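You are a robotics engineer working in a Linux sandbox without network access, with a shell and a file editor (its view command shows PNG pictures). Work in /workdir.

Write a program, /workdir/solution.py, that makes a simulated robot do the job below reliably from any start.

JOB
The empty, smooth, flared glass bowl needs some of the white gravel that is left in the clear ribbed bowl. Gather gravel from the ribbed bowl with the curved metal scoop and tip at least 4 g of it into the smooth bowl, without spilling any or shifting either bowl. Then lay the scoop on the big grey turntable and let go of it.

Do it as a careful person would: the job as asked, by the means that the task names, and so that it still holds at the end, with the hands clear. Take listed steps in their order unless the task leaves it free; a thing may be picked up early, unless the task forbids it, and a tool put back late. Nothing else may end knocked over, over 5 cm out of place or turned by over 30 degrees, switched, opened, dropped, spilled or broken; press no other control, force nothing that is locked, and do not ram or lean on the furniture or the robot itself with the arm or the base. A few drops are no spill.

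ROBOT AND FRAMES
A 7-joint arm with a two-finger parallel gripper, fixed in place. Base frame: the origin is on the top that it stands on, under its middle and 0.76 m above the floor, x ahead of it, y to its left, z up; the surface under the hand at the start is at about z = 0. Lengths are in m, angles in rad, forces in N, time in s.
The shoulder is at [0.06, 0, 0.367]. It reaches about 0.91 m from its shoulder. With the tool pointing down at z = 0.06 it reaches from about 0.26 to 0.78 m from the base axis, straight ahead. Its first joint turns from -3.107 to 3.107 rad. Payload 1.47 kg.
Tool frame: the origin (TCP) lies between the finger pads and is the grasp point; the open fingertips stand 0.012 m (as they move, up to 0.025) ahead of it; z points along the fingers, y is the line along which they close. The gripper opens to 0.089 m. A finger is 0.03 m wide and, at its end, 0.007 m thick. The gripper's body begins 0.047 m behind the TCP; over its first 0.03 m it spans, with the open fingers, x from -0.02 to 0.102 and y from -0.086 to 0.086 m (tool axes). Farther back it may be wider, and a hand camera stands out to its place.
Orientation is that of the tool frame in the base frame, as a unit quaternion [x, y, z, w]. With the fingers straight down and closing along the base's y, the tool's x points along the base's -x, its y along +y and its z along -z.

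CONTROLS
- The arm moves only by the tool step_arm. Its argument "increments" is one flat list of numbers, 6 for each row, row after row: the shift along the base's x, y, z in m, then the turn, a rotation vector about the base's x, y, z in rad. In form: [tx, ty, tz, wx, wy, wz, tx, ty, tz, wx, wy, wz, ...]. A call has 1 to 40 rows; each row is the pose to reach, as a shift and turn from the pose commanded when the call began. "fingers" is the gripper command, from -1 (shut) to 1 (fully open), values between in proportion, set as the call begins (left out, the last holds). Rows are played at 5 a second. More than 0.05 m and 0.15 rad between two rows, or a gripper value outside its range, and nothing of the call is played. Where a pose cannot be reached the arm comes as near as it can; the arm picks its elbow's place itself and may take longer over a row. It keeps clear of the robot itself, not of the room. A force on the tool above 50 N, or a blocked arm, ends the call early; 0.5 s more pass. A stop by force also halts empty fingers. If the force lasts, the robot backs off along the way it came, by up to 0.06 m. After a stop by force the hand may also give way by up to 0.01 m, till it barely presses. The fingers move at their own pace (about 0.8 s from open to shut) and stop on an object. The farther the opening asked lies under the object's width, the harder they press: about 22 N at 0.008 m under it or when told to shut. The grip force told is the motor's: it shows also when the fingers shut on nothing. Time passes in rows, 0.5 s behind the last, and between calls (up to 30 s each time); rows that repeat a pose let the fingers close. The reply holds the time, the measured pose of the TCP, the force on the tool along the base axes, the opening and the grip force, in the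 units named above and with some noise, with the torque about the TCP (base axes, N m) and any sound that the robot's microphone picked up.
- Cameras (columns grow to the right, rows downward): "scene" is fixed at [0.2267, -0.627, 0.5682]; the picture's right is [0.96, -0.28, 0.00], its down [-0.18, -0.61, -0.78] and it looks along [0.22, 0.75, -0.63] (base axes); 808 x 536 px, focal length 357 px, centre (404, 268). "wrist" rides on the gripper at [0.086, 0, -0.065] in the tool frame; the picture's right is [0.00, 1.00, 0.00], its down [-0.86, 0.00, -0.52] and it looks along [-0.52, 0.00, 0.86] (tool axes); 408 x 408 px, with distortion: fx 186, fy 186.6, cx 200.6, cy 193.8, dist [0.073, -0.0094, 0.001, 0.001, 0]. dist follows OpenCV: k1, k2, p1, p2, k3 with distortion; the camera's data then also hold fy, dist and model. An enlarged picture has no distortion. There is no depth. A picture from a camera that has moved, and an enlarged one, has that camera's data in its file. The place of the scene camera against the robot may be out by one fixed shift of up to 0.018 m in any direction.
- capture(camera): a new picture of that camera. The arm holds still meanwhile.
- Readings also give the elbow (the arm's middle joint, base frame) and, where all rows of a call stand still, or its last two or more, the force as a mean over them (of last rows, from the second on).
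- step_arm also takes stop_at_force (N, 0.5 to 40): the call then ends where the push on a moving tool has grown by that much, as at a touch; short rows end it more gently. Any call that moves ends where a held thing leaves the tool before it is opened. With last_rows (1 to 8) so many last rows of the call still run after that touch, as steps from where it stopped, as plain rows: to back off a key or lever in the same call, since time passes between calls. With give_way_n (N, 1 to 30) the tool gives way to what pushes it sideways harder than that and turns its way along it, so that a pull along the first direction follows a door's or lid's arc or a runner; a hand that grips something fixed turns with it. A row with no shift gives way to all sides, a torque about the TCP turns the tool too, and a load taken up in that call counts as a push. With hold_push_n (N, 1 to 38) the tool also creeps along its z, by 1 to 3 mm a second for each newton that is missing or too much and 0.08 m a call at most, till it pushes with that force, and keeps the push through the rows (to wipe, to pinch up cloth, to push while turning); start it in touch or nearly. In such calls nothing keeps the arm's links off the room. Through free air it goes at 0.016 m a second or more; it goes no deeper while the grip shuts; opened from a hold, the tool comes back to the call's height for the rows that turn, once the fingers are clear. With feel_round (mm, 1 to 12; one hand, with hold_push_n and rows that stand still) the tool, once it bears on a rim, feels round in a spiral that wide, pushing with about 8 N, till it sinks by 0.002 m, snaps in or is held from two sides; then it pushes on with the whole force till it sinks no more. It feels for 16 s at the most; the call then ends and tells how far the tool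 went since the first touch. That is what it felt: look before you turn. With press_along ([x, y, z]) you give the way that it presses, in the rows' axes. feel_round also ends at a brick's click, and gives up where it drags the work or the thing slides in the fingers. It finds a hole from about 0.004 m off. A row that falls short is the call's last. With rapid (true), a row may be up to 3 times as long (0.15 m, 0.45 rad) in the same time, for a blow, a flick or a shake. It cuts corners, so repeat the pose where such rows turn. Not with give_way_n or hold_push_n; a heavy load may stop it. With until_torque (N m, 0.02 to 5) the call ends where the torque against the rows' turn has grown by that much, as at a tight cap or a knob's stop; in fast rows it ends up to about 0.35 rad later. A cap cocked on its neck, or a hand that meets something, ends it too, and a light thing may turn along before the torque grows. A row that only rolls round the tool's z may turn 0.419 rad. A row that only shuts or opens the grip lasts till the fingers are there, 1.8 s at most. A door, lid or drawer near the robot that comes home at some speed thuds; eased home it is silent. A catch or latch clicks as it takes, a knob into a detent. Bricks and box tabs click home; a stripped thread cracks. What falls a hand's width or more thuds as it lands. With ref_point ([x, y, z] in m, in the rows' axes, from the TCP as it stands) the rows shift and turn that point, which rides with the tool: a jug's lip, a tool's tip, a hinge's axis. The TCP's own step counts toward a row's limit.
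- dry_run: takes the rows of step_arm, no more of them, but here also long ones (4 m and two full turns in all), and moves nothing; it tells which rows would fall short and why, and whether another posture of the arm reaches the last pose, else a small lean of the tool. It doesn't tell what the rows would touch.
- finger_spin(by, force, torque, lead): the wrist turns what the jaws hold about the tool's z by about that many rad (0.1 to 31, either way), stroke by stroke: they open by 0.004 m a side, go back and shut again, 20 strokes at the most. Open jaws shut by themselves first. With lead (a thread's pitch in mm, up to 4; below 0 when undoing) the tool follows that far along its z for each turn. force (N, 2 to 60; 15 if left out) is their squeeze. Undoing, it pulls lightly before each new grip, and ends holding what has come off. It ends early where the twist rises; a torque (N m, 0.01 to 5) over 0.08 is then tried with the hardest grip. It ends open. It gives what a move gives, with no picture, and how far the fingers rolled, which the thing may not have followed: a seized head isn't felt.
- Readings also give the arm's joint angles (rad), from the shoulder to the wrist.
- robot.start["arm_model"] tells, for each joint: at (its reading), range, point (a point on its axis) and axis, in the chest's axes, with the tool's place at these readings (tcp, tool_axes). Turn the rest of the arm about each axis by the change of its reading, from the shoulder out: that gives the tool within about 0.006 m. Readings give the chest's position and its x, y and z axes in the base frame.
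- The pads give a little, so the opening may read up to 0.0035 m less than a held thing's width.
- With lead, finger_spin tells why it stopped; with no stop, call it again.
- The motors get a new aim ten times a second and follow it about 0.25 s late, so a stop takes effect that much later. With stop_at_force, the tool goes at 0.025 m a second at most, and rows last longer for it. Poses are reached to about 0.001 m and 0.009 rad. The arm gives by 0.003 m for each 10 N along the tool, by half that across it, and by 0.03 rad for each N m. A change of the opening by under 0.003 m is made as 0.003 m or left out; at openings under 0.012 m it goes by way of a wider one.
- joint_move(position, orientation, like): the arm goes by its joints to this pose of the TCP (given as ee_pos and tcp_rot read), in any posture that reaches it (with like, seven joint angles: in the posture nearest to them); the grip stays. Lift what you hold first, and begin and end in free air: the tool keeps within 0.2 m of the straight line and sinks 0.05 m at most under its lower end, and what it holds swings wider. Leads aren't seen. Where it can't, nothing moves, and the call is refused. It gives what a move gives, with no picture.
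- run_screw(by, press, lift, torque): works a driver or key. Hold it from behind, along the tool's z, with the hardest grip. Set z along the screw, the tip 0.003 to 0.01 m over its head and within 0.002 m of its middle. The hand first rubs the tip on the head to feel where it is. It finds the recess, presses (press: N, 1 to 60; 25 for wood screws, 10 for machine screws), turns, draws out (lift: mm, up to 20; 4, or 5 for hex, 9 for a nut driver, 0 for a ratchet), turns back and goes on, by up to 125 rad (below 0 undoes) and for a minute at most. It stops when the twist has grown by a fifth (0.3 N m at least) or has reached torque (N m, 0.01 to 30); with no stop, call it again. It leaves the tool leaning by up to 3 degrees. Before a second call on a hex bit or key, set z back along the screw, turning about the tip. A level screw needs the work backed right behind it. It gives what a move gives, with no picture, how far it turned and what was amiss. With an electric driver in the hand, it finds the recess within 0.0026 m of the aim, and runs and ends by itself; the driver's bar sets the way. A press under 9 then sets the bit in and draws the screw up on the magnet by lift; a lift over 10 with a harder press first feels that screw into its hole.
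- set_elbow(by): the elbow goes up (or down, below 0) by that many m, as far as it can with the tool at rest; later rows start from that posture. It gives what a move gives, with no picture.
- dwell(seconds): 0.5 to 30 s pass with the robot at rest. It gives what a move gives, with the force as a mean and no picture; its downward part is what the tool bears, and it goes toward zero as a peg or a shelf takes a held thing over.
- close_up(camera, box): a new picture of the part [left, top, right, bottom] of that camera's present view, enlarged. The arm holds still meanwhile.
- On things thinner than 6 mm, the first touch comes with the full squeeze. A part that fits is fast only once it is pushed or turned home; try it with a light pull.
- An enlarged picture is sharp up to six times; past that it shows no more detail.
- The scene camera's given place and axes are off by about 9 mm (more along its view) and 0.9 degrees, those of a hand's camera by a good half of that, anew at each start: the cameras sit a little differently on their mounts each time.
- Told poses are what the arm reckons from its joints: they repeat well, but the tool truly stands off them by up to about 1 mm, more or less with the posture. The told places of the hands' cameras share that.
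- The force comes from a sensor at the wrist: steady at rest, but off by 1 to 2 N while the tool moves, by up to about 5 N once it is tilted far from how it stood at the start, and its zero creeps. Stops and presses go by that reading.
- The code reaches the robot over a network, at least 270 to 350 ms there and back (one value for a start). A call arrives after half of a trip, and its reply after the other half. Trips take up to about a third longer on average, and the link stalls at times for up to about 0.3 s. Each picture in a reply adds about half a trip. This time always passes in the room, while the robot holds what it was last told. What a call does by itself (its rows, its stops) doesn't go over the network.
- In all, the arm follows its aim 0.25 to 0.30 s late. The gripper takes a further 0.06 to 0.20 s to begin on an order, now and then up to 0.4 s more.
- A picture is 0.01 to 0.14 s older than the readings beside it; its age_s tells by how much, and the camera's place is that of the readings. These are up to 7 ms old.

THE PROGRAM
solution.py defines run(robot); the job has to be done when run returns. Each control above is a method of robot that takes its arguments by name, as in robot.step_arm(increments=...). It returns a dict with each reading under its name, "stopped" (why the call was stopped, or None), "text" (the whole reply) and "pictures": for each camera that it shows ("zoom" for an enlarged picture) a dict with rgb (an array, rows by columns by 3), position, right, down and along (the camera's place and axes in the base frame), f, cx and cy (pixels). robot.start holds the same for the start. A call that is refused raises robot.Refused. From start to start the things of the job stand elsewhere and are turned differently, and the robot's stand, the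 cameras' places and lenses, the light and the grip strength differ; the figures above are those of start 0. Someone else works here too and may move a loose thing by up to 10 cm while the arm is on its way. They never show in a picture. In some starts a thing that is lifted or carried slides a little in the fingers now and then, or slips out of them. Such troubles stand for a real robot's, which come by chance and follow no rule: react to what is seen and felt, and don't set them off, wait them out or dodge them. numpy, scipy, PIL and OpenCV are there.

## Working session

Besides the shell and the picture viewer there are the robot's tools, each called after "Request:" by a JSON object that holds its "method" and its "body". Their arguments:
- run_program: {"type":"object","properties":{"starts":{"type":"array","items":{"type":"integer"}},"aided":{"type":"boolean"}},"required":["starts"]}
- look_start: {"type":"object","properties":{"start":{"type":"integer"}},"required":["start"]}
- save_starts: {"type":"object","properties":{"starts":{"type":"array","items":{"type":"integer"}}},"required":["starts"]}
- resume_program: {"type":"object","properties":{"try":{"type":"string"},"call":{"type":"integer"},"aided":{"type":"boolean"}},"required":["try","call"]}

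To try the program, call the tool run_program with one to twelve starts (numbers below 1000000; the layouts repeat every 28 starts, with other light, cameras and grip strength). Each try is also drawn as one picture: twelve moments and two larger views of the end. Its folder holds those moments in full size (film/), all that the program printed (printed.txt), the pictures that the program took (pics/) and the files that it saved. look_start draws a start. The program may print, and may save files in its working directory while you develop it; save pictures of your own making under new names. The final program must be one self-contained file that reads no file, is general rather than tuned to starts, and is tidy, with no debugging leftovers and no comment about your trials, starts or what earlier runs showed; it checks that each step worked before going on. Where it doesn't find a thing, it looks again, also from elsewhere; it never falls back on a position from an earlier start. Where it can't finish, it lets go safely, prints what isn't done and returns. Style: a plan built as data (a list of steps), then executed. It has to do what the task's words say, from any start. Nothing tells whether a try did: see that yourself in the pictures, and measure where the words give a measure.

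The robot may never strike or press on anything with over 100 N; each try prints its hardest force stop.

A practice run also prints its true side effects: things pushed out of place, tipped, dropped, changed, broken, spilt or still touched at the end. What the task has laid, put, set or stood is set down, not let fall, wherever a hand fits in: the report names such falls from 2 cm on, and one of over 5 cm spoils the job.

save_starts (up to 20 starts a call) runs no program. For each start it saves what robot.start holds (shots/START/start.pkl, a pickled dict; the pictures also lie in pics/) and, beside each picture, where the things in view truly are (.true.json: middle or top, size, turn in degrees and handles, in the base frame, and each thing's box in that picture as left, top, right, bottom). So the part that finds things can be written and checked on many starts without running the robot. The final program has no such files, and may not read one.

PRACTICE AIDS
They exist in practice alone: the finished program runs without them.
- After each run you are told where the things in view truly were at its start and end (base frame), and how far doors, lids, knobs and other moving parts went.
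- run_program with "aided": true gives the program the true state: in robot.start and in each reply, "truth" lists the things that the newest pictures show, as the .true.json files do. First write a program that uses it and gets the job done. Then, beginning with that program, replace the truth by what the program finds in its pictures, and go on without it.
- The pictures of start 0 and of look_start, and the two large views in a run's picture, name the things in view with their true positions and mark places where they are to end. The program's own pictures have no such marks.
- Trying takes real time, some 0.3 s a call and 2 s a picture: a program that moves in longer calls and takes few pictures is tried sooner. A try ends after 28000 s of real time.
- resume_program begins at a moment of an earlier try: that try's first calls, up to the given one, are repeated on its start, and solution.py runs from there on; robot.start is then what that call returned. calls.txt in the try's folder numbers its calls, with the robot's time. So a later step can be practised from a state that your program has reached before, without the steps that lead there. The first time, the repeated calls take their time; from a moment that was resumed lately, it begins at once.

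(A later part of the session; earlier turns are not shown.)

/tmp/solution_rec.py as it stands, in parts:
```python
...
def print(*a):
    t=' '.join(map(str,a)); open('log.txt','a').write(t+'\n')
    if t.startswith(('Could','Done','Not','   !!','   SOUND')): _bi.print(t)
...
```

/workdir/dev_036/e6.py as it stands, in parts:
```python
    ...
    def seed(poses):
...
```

Request:
{"method": "run_program", "body": {"starts": [574311,237164,683373,331750,732375,636281,774884,681645,601034,489119,29416,773826]}}

```text
start 574311: the program ran to its end; ended at 108 s after 51 calls; force stops 0; side effects: none; picture: runs/054_start574311/film.png
truly, at the start (base frame, m): metal scoop middle [0.62, 0.009, 0.021], turned -122.0 degrees; ribbed bowl middle [0.266, 0.373, 0.044], turned -114.0 degrees; flared bowl middle [0.533, 0.258, 0.047], turned -83.0 degrees; turntable top [0.842, 0.278, 0.027], turned 0.0 degrees; black spray paint can middle [0.27, 0.64, 0.114], turned 0.0 degrees; gold spray paint can middle [0.39, 0.71, 0.114], turned 40.0 degrees; sheet of paper middle [0.64, 0.489, 0.003], its own corners [[0.518, 0.452, 0.016], [0.622, 0.361, 0.001], [0.765, 0.523, 0.001], [0.662, 0.613, 0.018]], 100% lying open; wire stand middle [0.679, 0.494, 0.015], turned to -0.0 degrees (shut 0.0, open 60.0); loaded glue stick middle [0.716, 0.532, 0.092], slid to 0.03 (shut 0.0, open 0.1); glue gun middle [0.697, 0.513, 0.031], turned 45.0 degrees; large wooden ball middle [0.535, 0.687, 0.017], turned 0.0 degrees
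truly, at the end (base frame, m): metal scoop middle [0.839, 0.289, 0.047], turned -151.0 degrees; ribbed bowl middle [0.266, 0.373, 0.044], turned -114.0 degrees; flared bowl middle [0.533, 0.258, 0.047], turned -83.0 degrees; turntable top [0.842, 0.278, 0.027], turned 1.0 degrees; turntable plate middle [0.842, 0.278, 0.022], turned to 0.8 degrees (shut 0.0, open 360.0); loaded glue stick middle [0.716, 0.532, 0.092], slid to 0.03 (shut 0.0, open 0.1); glue gun middle [0.697, 0.513, 0.031], turned 45.0 degrees; glue gun trigger middle [0.699, 0.515, 0.038], turned to -0.0 degrees (shut 0.0, open 18.0); wire stand middle [0.679, 0.494, 0.015], turned to -0.0 degrees (shut 0.0, open 60.0); round wooden plaque middle [1.05, 0.2, 0.006], turned 20.0 degrees; sheet of paper middle [0.64, 0.489, 0.003], its own corners [[0.518, 0.452, 0.016], [0.622, 0.361, 0.001], [0.765, 0.523, 0.001], [0.662, 0.613, 0.018]], 100% lying open; outlet switch middle [1.11, 0.322, 0.039], turned to 14.0 degrees (shut -14.0, open 14.0); glue gun plug middle [1.11, 0.4, 0.041], turned 0.0 degrees; glue gun cord middle [0.927, 0.553, 0.011]
truly, parts that move: wire stand turns from 0 (shut) to 60 (open) degrees: -0 at the start, -0 to -0 on the way, -0 at the end; loaded glue stick slides from 0 (shut) to 100 (open) mm: 30 at the start, 30 to 30 on the way, 30 at the end; black can trigger turns from 0 (shut) to 17 (open) degrees: -0 at the start, -0 to -0 on the way, -0 at the end; gold can trigger turns from 0 (shut) to 17 (open) degrees: -0 at the start, -0 to -0 on the way, -0 at the end; glue gun trigger turns from 0 (shut) to 18 (open) degrees: -0 at the start, -0 to -0 on the way, -0 at the end; turntable plate turns from 0 (shut) to 360 (open) degrees: 0 at the start, -0.2 to 0.8 on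 the way, 0.8 at the end; outlet switch turns from -14 (shut) to 14 (open) degrees: 14 at the start, 14 to 14 on the way, 14 at the end
Done: about 14 g of gravel show in the smooth bowl, and the scoop lies on the turntable.

start 237164: the program ran to its end; ended at 109 s after 49 calls; force stops 0; side effects: none; picture: runs/054_start237164/film.png
truly, at the start (base frame, m): metal scoop middle [0.561, 0.035, 0.021], turned -77.0 degrees; ribbed bowl middle [0.178, 0.42, 0.044], turned -176.0 degrees; flared bowl middle [0.429, 0.295, 0.047], turned -97.0 degrees; turntable top [0.742, 0.278, 0.027], turned 0.0 degrees; loaded glue stick middle [0.616, 0.532, 0.092], slid to 0.03 (shut 0.0, open 0.1); sheet of paper middle [0.54, 0.489, 0.003], its own corners [[0.418, 0.452, 0.016], [0.522, 0.361, 0.001], [0.665, 0.523, 0.001], [0.562, 0.613, 0.018]], 100% lying open; glue gun middle [0.597, 0.513, 0.031], turned 45.0 degrees; wire stand middle [0.579, 0.494, 0.015], turned to -0.0 degrees (shut 0.0, open 60.0); glue gun trigger middle [0.599, 0.515, 0.038], turned to -0.0 degrees (shut 0.0, open 18.0); turntable plate middle [0.742, 0.278, 0.022], turned to 0.0 degrees (shut 0.0, open 360.0)
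truly, at the end (base frame, m): metal scoop middle [0.74, 0.285, 0.047], turned -134.0 degrees; ribbed bowl middle [0.178, 0.42, 0.044], turned -176.0 degrees; flared bowl middle [0.429, 0.295, 0.047], turned -97.0 degrees; turntable top [0.742, 0.278, 0.027], turned 0.0 degrees; turntable plate middle [0.742, 0.278, 0.022], turned to 0.3 degrees (shut 0.0, open 360.0); loaded glue stick middle [0.616, 0.532, 0.092], slid to 0.03 (shut 0.0, open 0.1); glue gun middle [0.597, 0.513, 0.031], turned 45.0 degrees; glue gun trigger middle [0.599, 0.515, 0.038], turned to -0.0 degrees (shut 0.0, open 18.0); wire stand middle [0.579, 0.494, 0.015], turned to -0.0 degrees (shut 0.0, open 60.0); round wooden plaque middle [0.95, 0.2, 0.006], turned 20.0 degrees; outlet switch middle [1.01, 0.322, 0.039], turned to 14.0 degrees (shut -14.0, open 14.0); sheet of paper middle [0.54, 0.489, 0.003], its own corners [[0.418, 0.452, 0.016], [0.522, 0.361, 0.001], [0.665, 0.523, 0.001], [0.562, 0.613, 0.018]], 100% lying open; glue gun plug middle [1.01, 0.4, 0.041], turned 0.0 degrees
truly, parts that move: loaded glue stick slides from 0 (shut) to 100 (open) mm: 30 at the start, 30 to 30 on the way, 30 at the end; wire stand turns from 0 (shut) to 60 (open) degrees: -0 at the start, -0 to -0 on the way, -0 at the end; glue gun trigger turns from 0 (shut) to 18 (open) degrees: -0 at the start, -0 to -0 on the way, -0 at the end; turntable plate turns from 0 (shut) to 360 (open) degrees: 0 at the start, 0 to 0.3 on the way, 0.3 at the end; gold can trigger turns from 0 (shut) to 17 (open) degrees: -0 at the start, -0 to -0 on the way, -0 at the end; outlet switch turns from -14 (shut) to 14 (open) degrees: 14 at the start, 14 to 14 on the way, 14 at the end
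Done: about 12 g of gravel show in the smooth bowl, and the scoop lies on the turntable.

start 683373: the program ran to its end; ended at 145 s after 67 calls; force stops 0; side effects: none; picture: runs/054_start683373/film.png
truly, at the start (base frame, m): metal scoop middle [0.631, 0.029, 0.021], turned 150.0 degrees; ribbed bowl middle [0.215, 0.407, 0.044], turned -148.0 degrees; flared bowl middle [0.522, 0.29, 0.047], turned -116.0 degrees; turntable top [0.792, 0.278, 0.027], turned 0.0 degrees
truly, at the end (base frame, m): metal scoop middle [0.788, 0.281, 0.047], turned -150.0 degrees; ribbed bowl middle [0.215, 0.407, 0.044], turned -148.0 degrees; flared bowl middle [0.522, 0.29, 0.047], turned -116.0 degrees; turntable top [0.792, 0.278, 0.027], turned 0.0 degrees; turntable plate middle [0.792, 0.278, 0.022], turned to -0.2 degrees (shut 0.0, open 360.0); loaded glue stick middle [0.666, 0.532, 0.092], slid to 0.03 (shut 0.0, open 0.1); glue gun middle [0.647, 0.513, 0.031], turned 45.0 degrees; glue gun trigger middle [0.649, 0.515, 0.038], turned to -0.0 degrees (shut 0.0, open 18.0); wire stand middle [0.629, 0.494, 0.015], turned to -0.0 degrees (shut 0.0, open 60.0); sheet of paper middle [0.59, 0.489, 0.003], its own corners [[0.468, 0.452, 0.016], [0.572, 0.361, 0.001], [0.715, 0.523, 0.001], [0.612, 0.613, 0.018]], 100% lying open; round wooden plaque middle [1.0, 0.2, 0.006], turned 20.0 degrees; outlet switch middle [1.06, 0.322, 0.039], turned to 14.0 degrees (shut -14.0, open 14.0); glue gun plug middle [1.06, 0.4, 0.041], turned 0.0 degrees; glue gun cord middle [0.877, 0.553, 0.011]
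truly, parts that move: gold can trigger turns from 0 (shut) to 17 (open) degrees: -0 at the start, -0 to -0 on the way, -0 at the end; loaded glue stick slides from 0 (shut) to 100 (open) mm: 30 at the start, 30 to 30 on the way, 30 at the end; wire stand turns from 0 (shut) to 60 (open) degrees: -0 at the start, -0 to -0 on the way, -0 at the end; glue gun trigger turns from 0 (shut) to 18 (open) degrees: -0 at the start, -0 to -0 on the way, -0 at the end; turntable plate turns from 0 (shut) to 360 (open) degrees: 0 at the start, -0.2 to 0 on the way, -0.2 at the end; outlet switch turns from -14 (shut) to 14 (open) degrees: 14 at the start, 14 to 14 on the way, 14 at the end
Could not take the scoop: the scoop has left the fingers.
Done: about 13 g of gravel show in the smooth bowl, and the scoop lies on the turntable.

start 331750: the program ran to its end; ended at 130 s after 57 calls; force stops 0; side effects: none; picture: runs/054_start331750/film.png
truly, at the start (base frame, m): metal scoop middle [0.504, -0.462, 0.021], turned -108.0 degrees; ribbed bowl middle [0.347, 0.038, 0.044], turned -167.0 degrees; flared bowl middle [0.569, -0.155, 0.047], turned 15.0 degrees; turntable top [0.757, -0.363, 0.027], turned -45.0 degrees; sheet of paper middle [0.763, -0.072, 0.003], its own corners [[0.651, -0.011, 0.016], [0.66, -0.149, 0.001], [0.875, -0.135, 0.001], [0.866, 0.001, 0.018]], 100% lying open
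truly, at the end (base frame, m): metal scoop middle [0.761, -0.358, 0.047], turned 134.0 degrees; ribbed bowl middle [0.347, 0.038, 0.044], turned -167.0 degrees; flared bowl middle [0.569, -0.155, 0.047], turned 15.0 degrees; turntable top [0.757, -0.363, 0.027], turned -43.0 degrees; turntable plate middle [0.757, -0.363, 0.022], turned to 1.6 degrees (shut 0.0, open 360.0); loaded glue stick middle [0.847, -0.094, 0.092], slid to 0.03 (shut 0.0, open 0.1); glue gun middle [0.82, -0.095, 0.031], turned 0.0 degrees; wire stand middle [0.794, -0.095, 0.015], turned to -0.0 degrees (shut 0.0, open 60.0); sheet of paper middle [0.763, -0.072, 0.003], its own corners [[0.651, -0.011, 0.016], [0.66, -0.149, 0.001], [0.875, -0.135, 0.001], [0.866, 0.001, 0.018]], 100% lying open; round wooden plaque middle [0.849, -0.565, 0.006], turned -25.0 degrees; outlet switch middle [0.978, -0.522, 0.039], turned to 14.0 degrees (shut -14.0, open 14.0); glue gun cord middle [1.011, -0.229, 0.011]; glue gun plug middle [1.033, -0.466, 0.041], turned -45.0 degrees
truly, parts that move: gold can trigger turns from 0 (shut) to 17 (open) degrees: -0 at the start, -0 to -0 on the way, -0 at the end; turntable plate turns from 0 (shut) to 360 (open) degrees: 0 at the start, 0 to 1.6 on the way, 1.6 at the end; loaded glue stick slides from 0 (shut) to 100 (open) mm: 30 at the start, 30 to 30 on the way, 30 at the end; wire stand turns from 0 (shut) to 60 (open) degrees: -0 at the start, -0 to -0 on the way, -0 at the end; outlet switch turns from -14 (shut) to 14 (open) degrees: 14 at the start, 14 to 14 on the way, 14 at the end
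Done: about 12 g of gravel show in the smooth bowl, and the scoop lies on the turntable.

start 732375: the program ran to its end; ended at 97 s after 42 calls; force stops 0; side effects: none; picture: runs/054_start732375/film.png
truly, at the start (base frame, m): metal scoop middle [0.34, -0.364, 0.021], turned 30.0 degrees; ribbed bowl middle [0.317, 0.19, 0.044], turned 168.0 degrees; flared bowl middle [0.493, -0.044, 0.047], turned 49.0 degrees; turntable top [0.686, -0.292, 0.027], turned -45.0 degrees; gold can trigger middle [0.641, 0.335, 0.201], turned to -0.0 degrees (shut 0.0, open 17.0); black can trigger middle [0.516, 0.39, 0.201], turned to -0.0 degrees (shut 0.0, open 17.0); sheet of paper middle [0.692, -0.001, 0.003], its own corners [[0.58, 0.059, 0.016], [0.589, -0.078, 0.001], [0.804, -0.064, 0.001], [0.796, 0.072, 0.018]], 100% lying open; black spray paint can middle [0.537, 0.368, 0.114], turned -45.0 degrees; loaded glue stick middle [0.776, -0.024, 0.092], slid to 0.03 (shut 0.0, open 0.1); wire stand middle [0.723, -0.024, 0.015], turned to -0.0 degrees (shut 0.0, open 60.0); glue gun middle [0.75, -0.024, 0.031], turned 0.0 degrees; glue gun trigger middle [0.752, -0.024, 0.038], turned to -0.0 degrees (shut 0.0, open 18.0); gold spray paint can middle [0.672, 0.333, 0.114], turned -5.0 degrees
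truly, at the end (base frame, m): metal scoop middle [0.691, -0.287, 0.047], turned -165.0 degrees; ribbed bowl middle [0.317, 0.19, 0.044], turned 168.0 degrees; flared bowl middle [0.493, -0.044, 0.047], turned 49.0 degrees; turntable top [0.686, -0.292, 0.027], turned -46.0 degrees; turntable plate middle [0.686, -0.292, 0.022], turned to -0.8 degrees (shut 0.0, open 360.0); round wooden plaque middle [0.778, -0.495, 0.006], turned -25.0 degrees; loaded glue stick middle [0.776, -0.024, 0.092], slid to 0.03 (shut 0.0, open 0.1); outlet switch middle [0.907, -0.451, 0.039], turned to 14.0 degrees (shut -14.0, open 14.0); glue gun middle [0.75, -0.024, 0.031], turned 0.0 degrees; glue gun trigger middle [0.752, -0.024, 0.038], turned to -0.0 degrees (shut 0.0, open 18.0); glue gun plug middle [0.962, -0.396, 0.041], turned -45.0 degrees; wire stand middle [0.723, -0.024, 0.015], turned to -0.0 degrees (shut 0.0, open 60.0)
truly, parts that move: gold can trigger turns from 0 (shut) to 17 (open) degrees: -0 at the start, -0 to -0 on the way, -0 at the end; black can trigger turns from 0 (shut) to 17 (open) degrees: -0 at the start, -0 to -0 on the way, -0 at the end; loaded glue stick slides from 0 (shut) to 100 (open) mm: 30 at the start, 30 to 30 on the way, 30 at the end; wire stand turns from 0 (shut) to 60 (open) degrees: -0 at the start, -0 to -0 on the way, -0 at the end; glue gun trigger turns from 0 (shut) to 18 (open) degrees: -0 at the start, -0 to -0 on the way, -0 at the end; turntable plate turns from 0 (shut) to 360 (open) degrees: 0 at the start, -0.8 to 0 on the way, -0.8 at the end; outlet switch turns from -14 (shut) to 14 (open) degrees: 14 at the start, 14 to 14 on the way, 14 at the end
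Done: about 15 g of gravel show in the smooth bowl, and the scoop lies on the turntable.

start 636281: the program ran to its end; ended at 162 s after 74 calls; force stops 0; side effects: none; picture: runs/054_start636281/film.png
truly, at the start (base frame, m): metal scoop middle [0.654, -0.031, 0.021], turned -21.0 degrees; ribbed bowl middle [0.191, 0.333, 0.044], turned 77.0 degrees; flared bowl middle [0.474, 0.241, 0.047], turned 24.0 degrees; turntable top [0.792, 0.278, 0.027], turned 0.0 degrees
truly, at the end (base frame, m): metal scoop middle [0.8, 0.278, 0.048], turned -121.0 degrees; ribbed bowl middle [0.191, 0.333, 0.044], turned 77.0 degrees; flared bowl middle [0.474, 0.241, 0.047], turned 24.0 degrees; turntable top [0.792, 0.278, 0.027], turned 2.0 degrees; turntable plate middle [0.792, 0.278, 0.022], turned to 2.5 degrees (shut 0.0, open 360.0); round wooden plaque middle [1.0, 0.2, 0.006], turned 20.0 degrees; loaded glue stick middle [0.666, 0.532, 0.092], slid to 0.03 (shut 0.0, open 0.1); glue gun middle [0.647, 0.513, 0.031], turned 45.0 degrees; outlet switch middle [1.06, 0.322, 0.039], turned to 14.0 degrees (shut -14.0, open 14.0); glue gun trigger middle [0.649, 0.515, 0.038], turned to -0.0 degrees (shut 0.0, open 18.0); wire stand middle [0.629, 0.494, 0.015], turned to -0.0 degrees (shut 0.0, open 60.0); glue gun plug middle [1.06, 0.4, 0.041], turned 0.0 degrees
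truly, parts that move: gold can trigger turns from 0 (shut) to 17 (open) degrees: -0 at the start, -0 to -0 on the way, -0 at the end; loaded glue stick slides from 0 (shut) to 100 (open) mm: 30 at the start, 30 to 30 on the way, 30 at the end; glue gun trigger turns from 0 (shut) to 18 (open) degrees: -0 at the start, -0 to -0 on the way, -0 at the end; wire stand turns from 0 (shut) to 60 (open) degrees: -0 at the start, -0 to -0 on the way, -0 at the end; turntable plate turns from 0 (shut) to 360 (open) degrees: 0 at the start, 0 to 2.5 on the way, 2.5 at the end; outlet switch turns from -14 (shut) to 14 (open) degrees: 14 at the start, 14 to 14 on the way, 14 at the end
Could not take the scoop: the scoop has left the fingers.
Done: about 16 g of gravel show in the smooth bowl, and the scoop lies on the turntable.

start 774884: the program ran to its end; ended at 156 s after 75 calls; force stops 0; side effects: none; picture: runs/054_start774884/film.png
truly, at the start (base frame, m): metal scoop middle [0.369, 0.043, 0.021], turned 161.0 degrees; ribbed bowl middle [0.796, -0.269, 0.044], turned -178.0 degrees; flared bowl middle [0.54, -0.261, 0.047], turned 170.0 degrees; turntable top [0.308, -0.278, 0.027], turned 180.0 degrees
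truly, at the end (base frame, m): metal scoop middle [0.307, -0.275, 0.048], turned 75.0 degrees; ribbed bowl middle [0.796, -0.269, 0.044], turned -178.0 degrees; flared bowl middle [0.54, -0.261, 0.047], turned 170.0 degrees; turntable top [0.308, -0.278, 0.027], turned -180.0 degrees; turntable plate middle [0.308, -0.278, 0.022], turned to 0.0 degrees (shut 0.0, open 360.0); loaded glue stick middle [0.434, -0.532, 0.092], slid to 0.03 (shut 0.0, open 0.1); glue gun middle [0.453, -0.513, 0.031], turned -135.0 degrees; glue gun trigger middle [0.451, -0.515, 0.038], turned to -0.0 degrees (shut 0.0, open 18.0); wire stand middle [0.471, -0.495, 0.015], turned to -0.0 degrees (shut 0.0, open 60.0); sheet of paper middle [0.51, -0.489, 0.003], its own corners [[0.631, -0.452, 0.016], [0.528, -0.361, 0.001], [0.385, -0.523, 0.001], [0.488, -0.613, 0.018]], 100% lying open; round wooden plaque middle [0.1, -0.2, 0.006], turned -160.0 degrees; outlet switch middle [0.039, -0.322, 0.039], turned to 14.0 degrees (shut -14.0, open 14.0); glue gun plug middle [0.04, -0.4, 0.041], turned 180.0 degrees; glue gun cord middle [0.223, -0.553, 0.011]
truly, parts that move: turntable plate turns from 0 (shut) to 360 (open) degrees: 0 at the start, -0.1 to 0 on the way, 0 at the end; wire stand turns from 0 (shut) to 60 (open) degrees: -0 at the start, -0 to -0 on the way, -0 at the end; glue gun trigger turns from 0 (shut) to 18 (open) degrees: -0 at the start, -0 to -0 on the way, -0 at the end; loaded glue stick slides from 0 (shut) to 100 (open) mm: 30 at the start, 30 to 30 on the way, 30 at the end; outlet switch turns from -14 (shut) to 14 (open) degrees: 14 at the start, 14 to 14 on the way, 14 at the end
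Could not gather gravel from the ribbed bowl: the scoop has slid in the fingers.
Done: about 14 g of gravel show in the smooth bowl, and the scoop lies on the turntable.

start 681645: the program ran to its end; ended at 114 s after 52 calls; force stops 0; side effects: none; picture: runs/054_start681645/film.png
truly, at the start (base frame, m): metal scoop middle [0.521, 0.014, 0.021], turned 138.0 degrees; ribbed bowl middle [0.13, 0.416, 0.044], turned -6.0 degrees; flared bowl middle [0.41, 0.24, 0.047], turned 0.0 degrees; turntable top [0.742, 0.228, 0.027], turned 0.0 degrees; sheet of paper middle [0.54, 0.439, 0.003], its own corners [[0.418, 0.402, 0.016], [0.522, 0.311, 0.001], [0.665, 0.473, 0.001], [0.562, 0.563, 0.018]], 100% lying open; glue gun middle [0.597, 0.463, 0.031], turned 45.0 degrees; wire stand middle [0.579, 0.444, 0.015], turned to -0.0 degrees (shut 0.0, open 60.0); gold spray paint can middle [0.29, 0.66, 0.114], turned 40.0 degrees; black spray paint can middle [0.17, 0.59, 0.114], turned 0.0 degrees; large wooden ball middle [0.435, 0.637, 0.017], turned 0.0 degrees; large wooden ball middle [0.464, 0.635, 0.017], turned -134.0 degrees; large wooden ball middle [0.493, 0.633, 0.017], turned 92.0 degrees; turntable plate middle [0.742, 0.228, 0.022], turned to 0.0 degrees (shut 0.0, open 360.0); ball tray middle [0.48, 0.65, 0.012], turned -4.0 degrees; large wooden ball middle [0.441, 0.665, 0.017], turned 23.0 degrees; large wooden ball middle [0.47, 0.663, 0.017], turned 69.0 degrees
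truly, at the end (base frame, m): metal scoop middle [0.744, 0.235, 0.047], turned -136.0 degrees; ribbed bowl middle [0.13, 0.416, 0.044], turned -6.0 degrees; flared bowl middle [0.41, 0.24, 0.047], turned 0.0 degrees; turntable top [0.742, 0.228, 0.027], turned 0.0 degrees; turntable plate middle [0.742, 0.228, 0.022], turned to -0.0 degrees (shut 0.0, open 360.0); loaded glue stick middle [0.616, 0.482, 0.092], slid to 0.03 (shut 0.0, open 0.1); round wooden plaque middle [0.95, 0.15, 0.006], turned 20.0 degrees; glue gun middle [0.597, 0.463, 0.031], turned 45.0 degrees; outlet switch middle [1.01, 0.272, 0.039], turned to 14.0 degrees (shut -14.0, open 14.0); glue gun trigger middle [0.599, 0.465, 0.038], turned to -0.0 degrees (shut 0.0, open 18.0); wire stand middle [0.579, 0.444, 0.015], turned to -0.0 degrees (shut 0.0, open 60.0); glue gun plug middle [1.01, 0.35, 0.041], turned 0.0 degrees; sheet of paper middle [0.54, 0.439, 0.003], its own corners [[0.418, 0.402, 0.016], [0.522, 0.311, 0.001], [0.665, 0.473, 0.001], [0.562, 0.563, 0.018]], 100% lying open
truly, parts that move: wire stand turns from 0 (shut) to 60 (open) degrees: -0 at the start, -0 to -0 on the way, -0 at the end; turntable plate turns from 0 (shut) to 360 (open) degrees: 0 at the start, 0 to 0 on the way, -0 at the end; gold can trigger turns from 0 (shut) to 17 (open) degrees: -0 at the start, -0 to -0 on the way, -0 at the end; loaded glue stick slides from 0 (shut) to 100 (open) mm: 30 at the start, 30 to 30 on the way, 30 at the end; glue gun trigger turns from 0 (shut) to 18 (open) degrees: -0 at the start, -0 to -0 on the way, -0 at the end; black can trigger turns from 0 (shut) to 17 (open) degrees: -0 at the start, -0 to -0 on the way, -0 at the end; outlet switch turns from -14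 (shut) to 14 (open) degrees: 14 at the start, 14 to 14 on the way, 14 at the end
Done: about 8 g of gravel show in the smooth bowl, and the scoop lies on the turntable.

start 601034: the program ran to its end; ended at 136 s after 61 calls; force stops 0; side effects: none; picture: runs/054_start601034/film.png
truly, at the start (base frame, m): metal scoop middle [0.621, 0.001, 0.021], turned 5.0 degrees; ribbed bowl middle [0.197, 0.343, 0.044], turned 95.0 degrees; flared bowl middle [0.468, 0.362, 0.047], turned -128.0 degrees; turntable top [0.842, 0.278, 0.027], turned 0.0 degrees
truly, at the end (base frame, m): metal scoop middle [0.836, 0.284, 0.047], turned -151.0 degrees; ribbed bowl middle [0.197, 0.343, 0.044], turned 95.0 degrees; flared bowl middle [0.468, 0.362, 0.047], turned -128.0 degrees; turntable top [0.842, 0.278, 0.027], turned 0.0 degrees; turntable plate middle [0.842, 0.278, 0.022], turned to -0.5 degrees (shut 0.0, open 360.0); loaded glue stick middle [0.716, 0.532, 0.092], slid to 0.03 (shut 0.0, open 0.1); glue gun middle [0.697, 0.513, 0.031], turned 45.0 degrees; glue gun trigger middle [0.699, 0.515, 0.038], turned to -0.0 degrees (shut 0.0, open 18.0); wire stand middle [0.679, 0.494, 0.015], turned to -0.0 degrees (shut 0.0, open 60.0); round wooden plaque middle [1.05, 0.2, 0.006], turned 20.0 degrees; sheet of paper middle [0.64, 0.489, 0.003], its own corners [[0.518, 0.452, 0.016], [0.622, 0.361, 0.001], [0.765, 0.523, 0.001], [0.662, 0.613, 0.018]], 100% lying open; outlet switch middle [1.11, 0.322, 0.039], turned to 14.0 degrees (shut -14.0, open 14.0); glue gun plug middle [1.11, 0.4, 0.041], turned 0.0 degrees
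truly, parts that move: black can trigger turns from 0 (shut) to 17 (open) degrees: -0 at the start, -0 to -0 on the way, -0 at the end; gold can trigger turns from 0 (shut) to 17 (open) degrees: -0 at the start, -0 to -0 on the way, -0 at the end; loaded glue stick slides from 0 (shut) to 100 (open) mm: 30 at the start, 30 to 30 on the way, 30 at the end; wire stand turns from 0 (shut) to 60 (open) degrees: -0 at the start, -0 to -0 on the way, -0 at the end; glue gun trigger turns from 0 (shut) to 18 (open) degrees: -0 at the start, -0 to -0 on the way, -0 at the end; turntable plate turns from 0 (shut) to 360 (open) degrees: 0 at the start, -0.5 to 0 on the way, -0.5 at the end; outlet switch turns from -14 (shut) to 14 (open) degrees: 14 at the start, 14 to 14 on the way, 14 at the end
Done: about 12 g of gravel show in the smooth bowl, and the scoop lies on the turntable.

start 489119: the program ran to its end; ended at 112 s after 50 calls; force stops 0; side effects: none; picture: runs/054_start489119/film.png
truly, at the start (base frame, m): metal scoop middle [0.485, 0.051, 0.021], turned -66.0 degrees; ribbed bowl middle [0.173, 0.322, 0.044], turned 14.0 degrees; flared bowl middle [0.46, 0.29, 0.047], turned 0.0 degrees; turntable top [0.792, 0.278, 0.027], turned 0.0 degrees
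truly, at the end (base frame, m): metal scoop middle [0.795, 0.285, 0.047], turned -136.0 degrees; ribbed bowl middle [0.173, 0.322, 0.044], turned 14.0 degrees; flared bowl middle [0.46, 0.29, 0.047], turned 0.0 degrees; turntable top [0.792, 0.278, 0.027], turned -1.0 degrees; turntable plate middle [0.792, 0.278, 0.022], turned to -1.0 degrees (shut 0.0, open 360.0); loaded glue stick middle [0.666, 0.532, 0.092], slid to 0.03 (shut 0.0, open 0.1); round wooden plaque middle [1.0, 0.2, 0.006], turned 20.0 degrees; glue gun middle [0.647, 0.513, 0.031], turned 45.0 degrees; glue gun trigger middle [0.649, 0.515, 0.038], turned to -0.0 degrees (shut 0.0, open 18.0); outlet switch middle [1.06, 0.322, 0.039], turned to 14.0 degrees (shut -14.0, open 14.0); wire stand middle [0.629, 0.494, 0.015], turned to -0.0 degrees (shut 0.0, open 60.0); glue gun plug middle [1.06, 0.4, 0.041], turned 0.0 degrees; sheet of paper middle [0.59, 0.489, 0.003], its own corners [[0.468, 0.452, 0.016], [0.572, 0.361, 0.001], [0.715, 0.523, 0.001], [0.612, 0.613, 0.018]], 100% lying open
truly, parts that move: black can trigger turns from 0 (shut) to 17 (open) degrees: -0 at the start, -0 to -0 on the way, -0 at the end; gold can trigger turns from 0 (shut) to 17 (open) degrees: -0 at the start, -0 to -0 on the way, -0 at the end; turntable plate turns from 0 (shut) to 360 (open) degrees: 0 at the start, -1 to 0 on the way, -1 at the end; wire stand turns from 0 (shut) to 60 (open) degrees: -0 at the start, -0 to -0 on the way, -0 at the end; glue gun trigger turns from 0 (shut) to 18 (open) degrees: -0 at the start, -0 to -0 on the way, -0 at the end; loaded glue stick slides from 0 (shut) to 100 (open) mm: 30 at the start, 30 to 30 on the way, 30 at the end; outlet switch turns from -14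 (shut) to 14 (open) degrees: 14 at the start, 14 to 14 on the way, 14 at the end
Done: about 20 g of gravel show in the smooth bowl, and the scoop lies on the turntable.

start 29416: the program ran to its end; ended at 115 s after 54 calls; force stops 0; side effects: none; picture: runs/054_start29416/film.png
truly, at the start (base frame, m): metal scoop middle [0.453, -0.007, 0.021], turned 6.0 degrees; ribbed bowl middle [0.09, 0.334, 0.044], turned 144.0 degrees; flared bowl middle [0.404, 0.247, 0.047], turned 11.0 degrees; turntable top [0.742, 0.278, 0.027], turned 0.0 degrees; turntable plate middle [0.742, 0.278, 0.022], turned to 0.0 degrees (shut 0.0, open 360.0)
truly, at the end (base frame, m): metal scoop middle [0.737, 0.283, 0.047], turned -135.0 degrees; ribbed bowl middle [0.09, 0.334, 0.044], turned 144.0 degrees; flared bowl middle [0.404, 0.247, 0.047], turned 11.0 degrees; turntable top [0.742, 0.278, 0.027], turned 0.0 degrees; turntable plate middle [0.742, 0.278, 0.022], turned to -0.3 degrees (shut 0.0, open 360.0); loaded glue stick middle [0.616, 0.532, 0.092], slid to 0.03 (shut 0.0, open 0.1); round wooden plaque middle [0.95, 0.2, 0.006], turned 20.0 degrees; glue gun middle [0.597, 0.513, 0.031], turned 45.0 degrees; glue gun trigger middle [0.599, 0.515, 0.038], turned to -0.0 degrees (shut 0.0, open 18.0); outlet switch middle [1.01, 0.322, 0.039], turned to 14.0 degrees (shut -14.0, open 14.0); wire stand middle [0.579, 0.494, 0.015], turned to -0.0 degrees (shut 0.0, open 60.0); glue gun plug middle [1.01, 0.4, 0.041], turned 0.0 degrees; sheet of paper middle [0.54, 0.489, 0.003], its own corners [[0.418, 0.452, 0.016], [0.522, 0.361, 0.001], [0.665, 0.523, 0.001], [0.562, 0.613, 0.018]], 100% lying open
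truly, parts that move: turntable plate turns from 0 (shut) to 360 (open) degrees: 0 at the start, -0.3 to 0 on the way, -0.3 at the end; gold can trigger turns from 0 (shut) to 17 (open) degrees: -0 at the start, -0 to -0 on the way, -0 at the end; loaded glue stick slides from 0 (shut) to 100 (open) mm: 30 at the start, 30 to 30 on the way, 30 at the end; wire stand turns from 0 (shut) to 60 (open) degrees: -0 at the start, -0 to -0 on the way, -0 at the end; outlet switch turns from -14 (shut) to 14 (open) degrees: 14 at the start, 14 to 14 on the way, 14 at the end; glue gun trigger turns from 0 (shut) to 18 (open) degrees: -0 at the start, -0 to -0 on the way, -0 at the end
Done: about 9 g of gravel show in the smooth bowl, and the scoop lies on the turntable.

start 773826: the program ran to its end; ended at 276 s after 125 calls; force stops 0; side effects: none; picture: runs/054_start773826/film.png
truly, at the start (base frame, m): metal scoop middle [0.486, 0.075, 0.021], turned -152.0 degrees; ribbed bowl middle [0.211, 0.338, 0.044], turned 34.0 degrees; flared bowl middle [0.467, 0.267, 0.047], turned 178.0 degrees; turntable top [0.792, 0.278, 0.027], turned 0.0 degrees; black spray paint can middle [0.22, 0.64, 0.114], turned 0.0 degrees; bag of wooden balls middle [-0.134, 0.322, 0.007], its own corners [[-0.092, 0.253, 0.006], [-0.054, 0.317, 0.004], [-0.175, 0.39, 0.007], [-0.213, 0.326, 0.008]], 96% lying open; small clay pot middle [0.11, 0.705, 0.04], turned 0.0 degrees; gold spray paint can middle [0.34, 0.71, 0.114], turned 40.0 degrees
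truly, at the end (base frame, m): metal scoop middle [0.788, 0.288, 0.047], turned -135.0 degrees; ribbed bowl middle [0.211, 0.338, 0.044], turned 34.0 degrees; flared bowl middle [0.467, 0.267, 0.047], turned 178.0 degrees; turntable top [0.792, 0.278, 0.027], turned -1.0 degrees; turntable plate middle [0.792, 0.278, 0.022], turned to -0.6 degrees (shut 0.0, open 360.0); loaded glue stick middle [0.666, 0.532, 0.092], slid to 0.03 (shut 0.0, open 0.1); round wooden plaque middle [1.0, 0.2, 0.006], turned 20.0 degrees; glue gun middle [0.647, 0.513, 0.031], turned 45.0 degrees; glue gun trigger middle [0.649, 0.515, 0.038], turned to -0.0 degrees (shut 0.0, open 18.0); outlet switch middle [1.06, 0.322, 0.039], turned to 14.0 degrees (shut -14.0, open 14.0); wire stand middle [0.629, 0.494, 0.015], turned to -0.0 degrees (shut 0.0, open 60.0); glue gun plug middle [1.06, 0.4, 0.041], turned 0.0 degrees; sheet of paper middle [0.59, 0.489, 0.003], its own corners [[0.468, 0.452, 0.016], [0.572, 0.361, 0.001], [0.715, 0.523, 0.001], [0.612, 0.613, 0.018]], 100% lying open
truly, parts that move: gold can trigger turns from 0 (shut) to 17 (open) degrees: -0 at the start, -0 to -0 on the way, -0 at the end; loaded glue stick slides from 0 (shut) to 100 (open) mm: 30 at the start, 30 to 30 on the way, 30 at the end; wire stand turns from 0 (shut) to 60 (open) degrees: -0 at the start, -0 to -0 on the way, -0 at the end; glue gun trigger turns from 0 (shut) to 18 (open) degrees: -0 at the start, -0 to -0 on the way, -0 at the end; turntable plate turns from 0 (shut) to 360 (open) degrees: 0 at the start, -0.8 to 0 on the way, -0.6 at the end; black can trigger turns from 0 (shut) to 17 (open) degrees: -0 at the start, -0 to -0 on the way, -0 at the end; outlet switch turns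 from -14 (shut) to 14 (open) degrees: 14 at the start, 14 to 14 on the way, 14 at the end
Could not see whether the smooth bowl needs more: only about 5 g show in the smooth bowl.
Could not take the scoop: the scoop has left the fingers.
Could not take the scoop: the arm stopped short (stopped in row 9: the held thing left the tool; the commanded pose is now the measured one).
Done: about 31 g of gravel show in the smooth bowl, and the scoop lies on the turntable.
```

```bash
cd /workdir; ls runs/054_start773826/pics | grep png | tail -8; cat > dev/bowls.py <<'E'
import sys,glob,cv2,numpy as np,re
ims=[]
for d in sorted(glob.glob(f'runs/{sys.argv[1]}_start*')):
    f=sorted(glob.glob(d+'/pics/*zoom*.png'))[-1]; im=cv2.resize(cv2.imread(f),(400,400))
    g=re.findall(r'about (\d+) g',open(d+'/printed.txt').read())
    cv2.putText(im,d.split('start')[1]+' '+g[-1]+' g',(5,390),0,.7,(0,0,255),2); ims.append(im)
while len(ims)%4: ims.append(ims[0]*0)
cv2.imwrite('/tmp/m.png',np.vstack([np.hstack(ims[i:i+4]) for i in range(0,len(ims),4)]))
E
python3 dev/bowls.py 054; awk '{printf "%s %s %s | ", $1,$2,$4}' runs/054_start773826/calls.txt | cut -c1-3200
```

```text
132_wrist.png
137_zoom.png
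139_wrist.png
142_zoom.png
145_wrist.png
152_wrist.png
153_zoom.png
156_wrist.png
1 2.1 step_arm | 2 4.2 joint_move | 3 6.2 joint_move | 4 6.6 capture | 5 8.1 close_up | 6 9.4 close_up | 7 13.1 close_up | 8 15.8 joint_move | 9 16.2 capture | 10 19.3 joint_move | 11 20.9 joint_move | 12 21.2 capture | 13 22.3 close_up | 14 26.2 joint_move | 15 28.0 joint_move | 16 29.8 joint_move | 17 30.1 capture | 18 34.8 step_arm | 19 35.2 capture | 20 39.5 step_arm | 21 41.5 step_arm | 22 41.9 capture | 23 45.1 step_arm | 24 51.0 step_arm | 25 51.4 capture | 26 57.0 step_arm | 27 59.7 step_arm | 28 64.6 step_arm | 29 65.0 close_up | 30 71.4 step_arm | 31 71.7 capture | 32 77.3 step_arm | 33 77.7 close_up | 34 79.4 step_arm | 35 81.1 joint_move | 36 82.8 joint_move | 37 84.4 joint_move | 38 84.7 capture | 39 86.0 close_up | 40 88.0 joint_move | 41 90.5 joint_move | 42 93.7 joint_move | 43 95.7 step_arm | 44 98.1 step_arm | 45 99.6 step_arm | 46 102.5 step_arm | 47 104.8 joint_move | 48 106.6 joint_move | 49 108.4 joint_move | 50 108.9 capture | 51 112.6 step_arm | 52 112.9 capture | 53 117.1 step_arm | 54 119.1 step_arm | 55 119.5 capture | 56 122.1 step_arm | 57 123.8 step_arm | 58 125.9 step_arm | 59 127.4 step_arm | 60 129.4 joint_move | 61 131.3 joint_move | 62 131.7 capture | 63 136.6 close_up | 64 139.4 joint_move | 65 141.2 joint_move | 66 143.0 joint_move | 67 143.4 capture | 68 147.2 step_arm | 69 147.5 capture | 70 151.7 step_arm | 71 153.7 step_arm | 72 154.1 capture | 73 157.6 step_arm | 74 158.8 step_arm | 75 160.3 step_arm | 76 161.8 step_arm | 77 163.2 step_arm | 78 165.2 joint_move | 79 167.0 joint_move | 80 167.4 capture | 81 172.3 close_up | 82 177.8 joint_move | 83 179.6 joint_move | 84 179.9 capture | 85 183.7 step_arm | 86 184.2 capture | 87 188.4 step_arm | 88 189.8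 step_arm | 89 192.7 step_arm | 90 194.4 step_arm | 91 195.9 step_arm | 92 197.5 step_arm | 93 200.0 joint_move | 94 201.6 joint_move | 95 203.1 joint_move | 96 203.6 capture | 97 207.4 step_arm | 98 207.8 capture | 99 212.0 step_arm | 100 214.0 step_arm | 101 214.3 capture | 102 217.5 step_arm | 103 223.2 step_arm | 104 223.5 capture | 105 229.5 step_arm | 106 232.2 step_arm | 107 237.9 step_arm | 108 238.2 close_up | 109 245.3 step_arm | 110 245.8 capture | 111 251.4 step_arm | 112 251.8 close_up | 113 253.7 step_arm | 114 259.0 step_arm | 115 259.3 capture | 116 263.0 step_arm | 117 264.5 step_arm | 118 267.0 step_arm | 119 268.7 joint_move | 120 270.4 joint_move | 121 270.8 capture | 122 271.8 close_up | 123 273.7 joint_move | 124 275.3 joint_move | 125 275.6 capture | 
```

View /tmp/m.png

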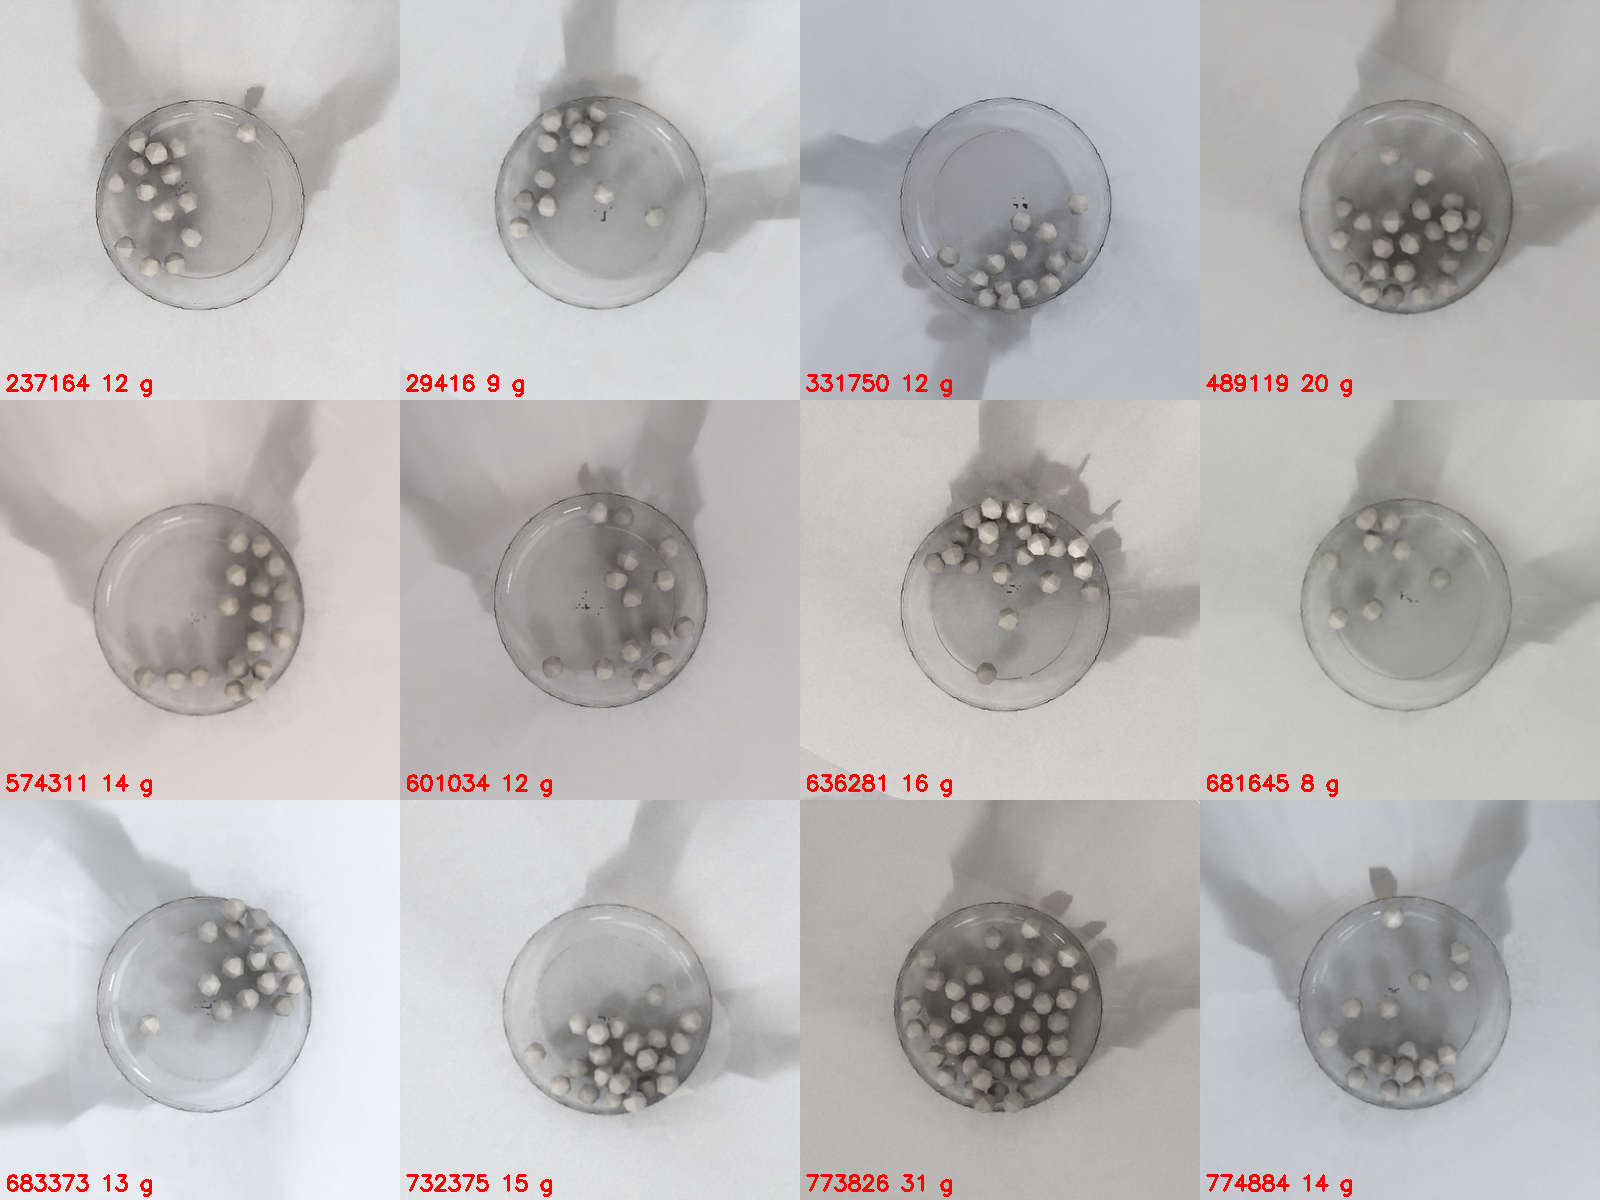

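View /workdir/runs/054_start773826/film.png

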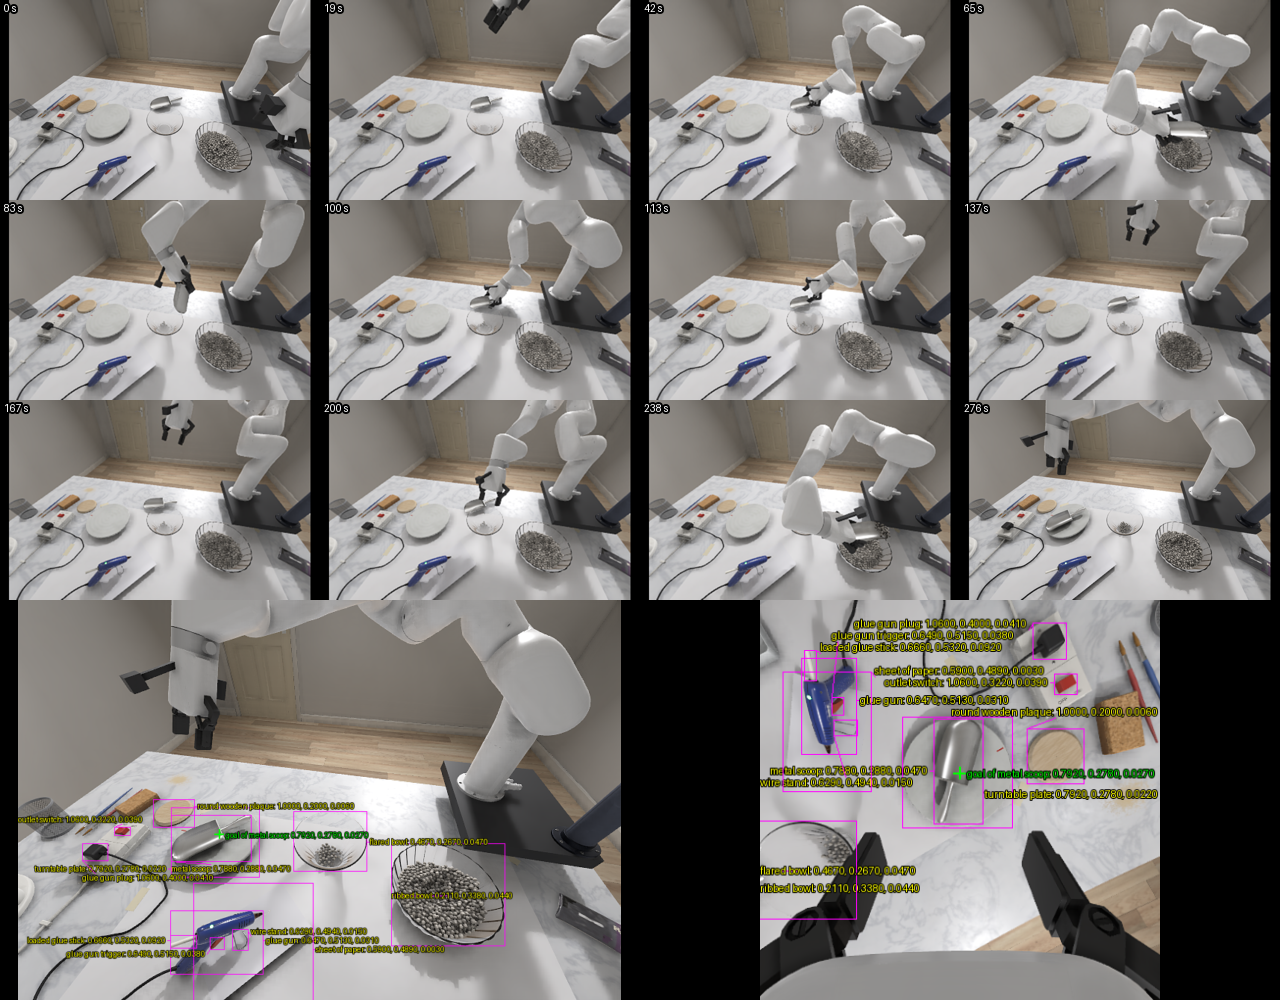

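```bash
cd /workdir && cmp solution.py dev/solution_final1.py && echo same && wc -l solution.py && python3 -c "
import random
random.seed(77)
print([28*random.randint(1000,35000)+l for l in [0,1,2,11,17,19,20,21,22,23,24,25,26,27]])" && ls
```

```text
same
1472 solution.py
[491736, 626025, 390070, 469291, 382385, 239139, 564416, 901901, 464402, 294947, 946648, 32477, 541714, 80051]
__pycache__
dev
dev_030
dev_036
dev_handle_grip
lay.py
pics
runs
shots
solution.py
start0
```

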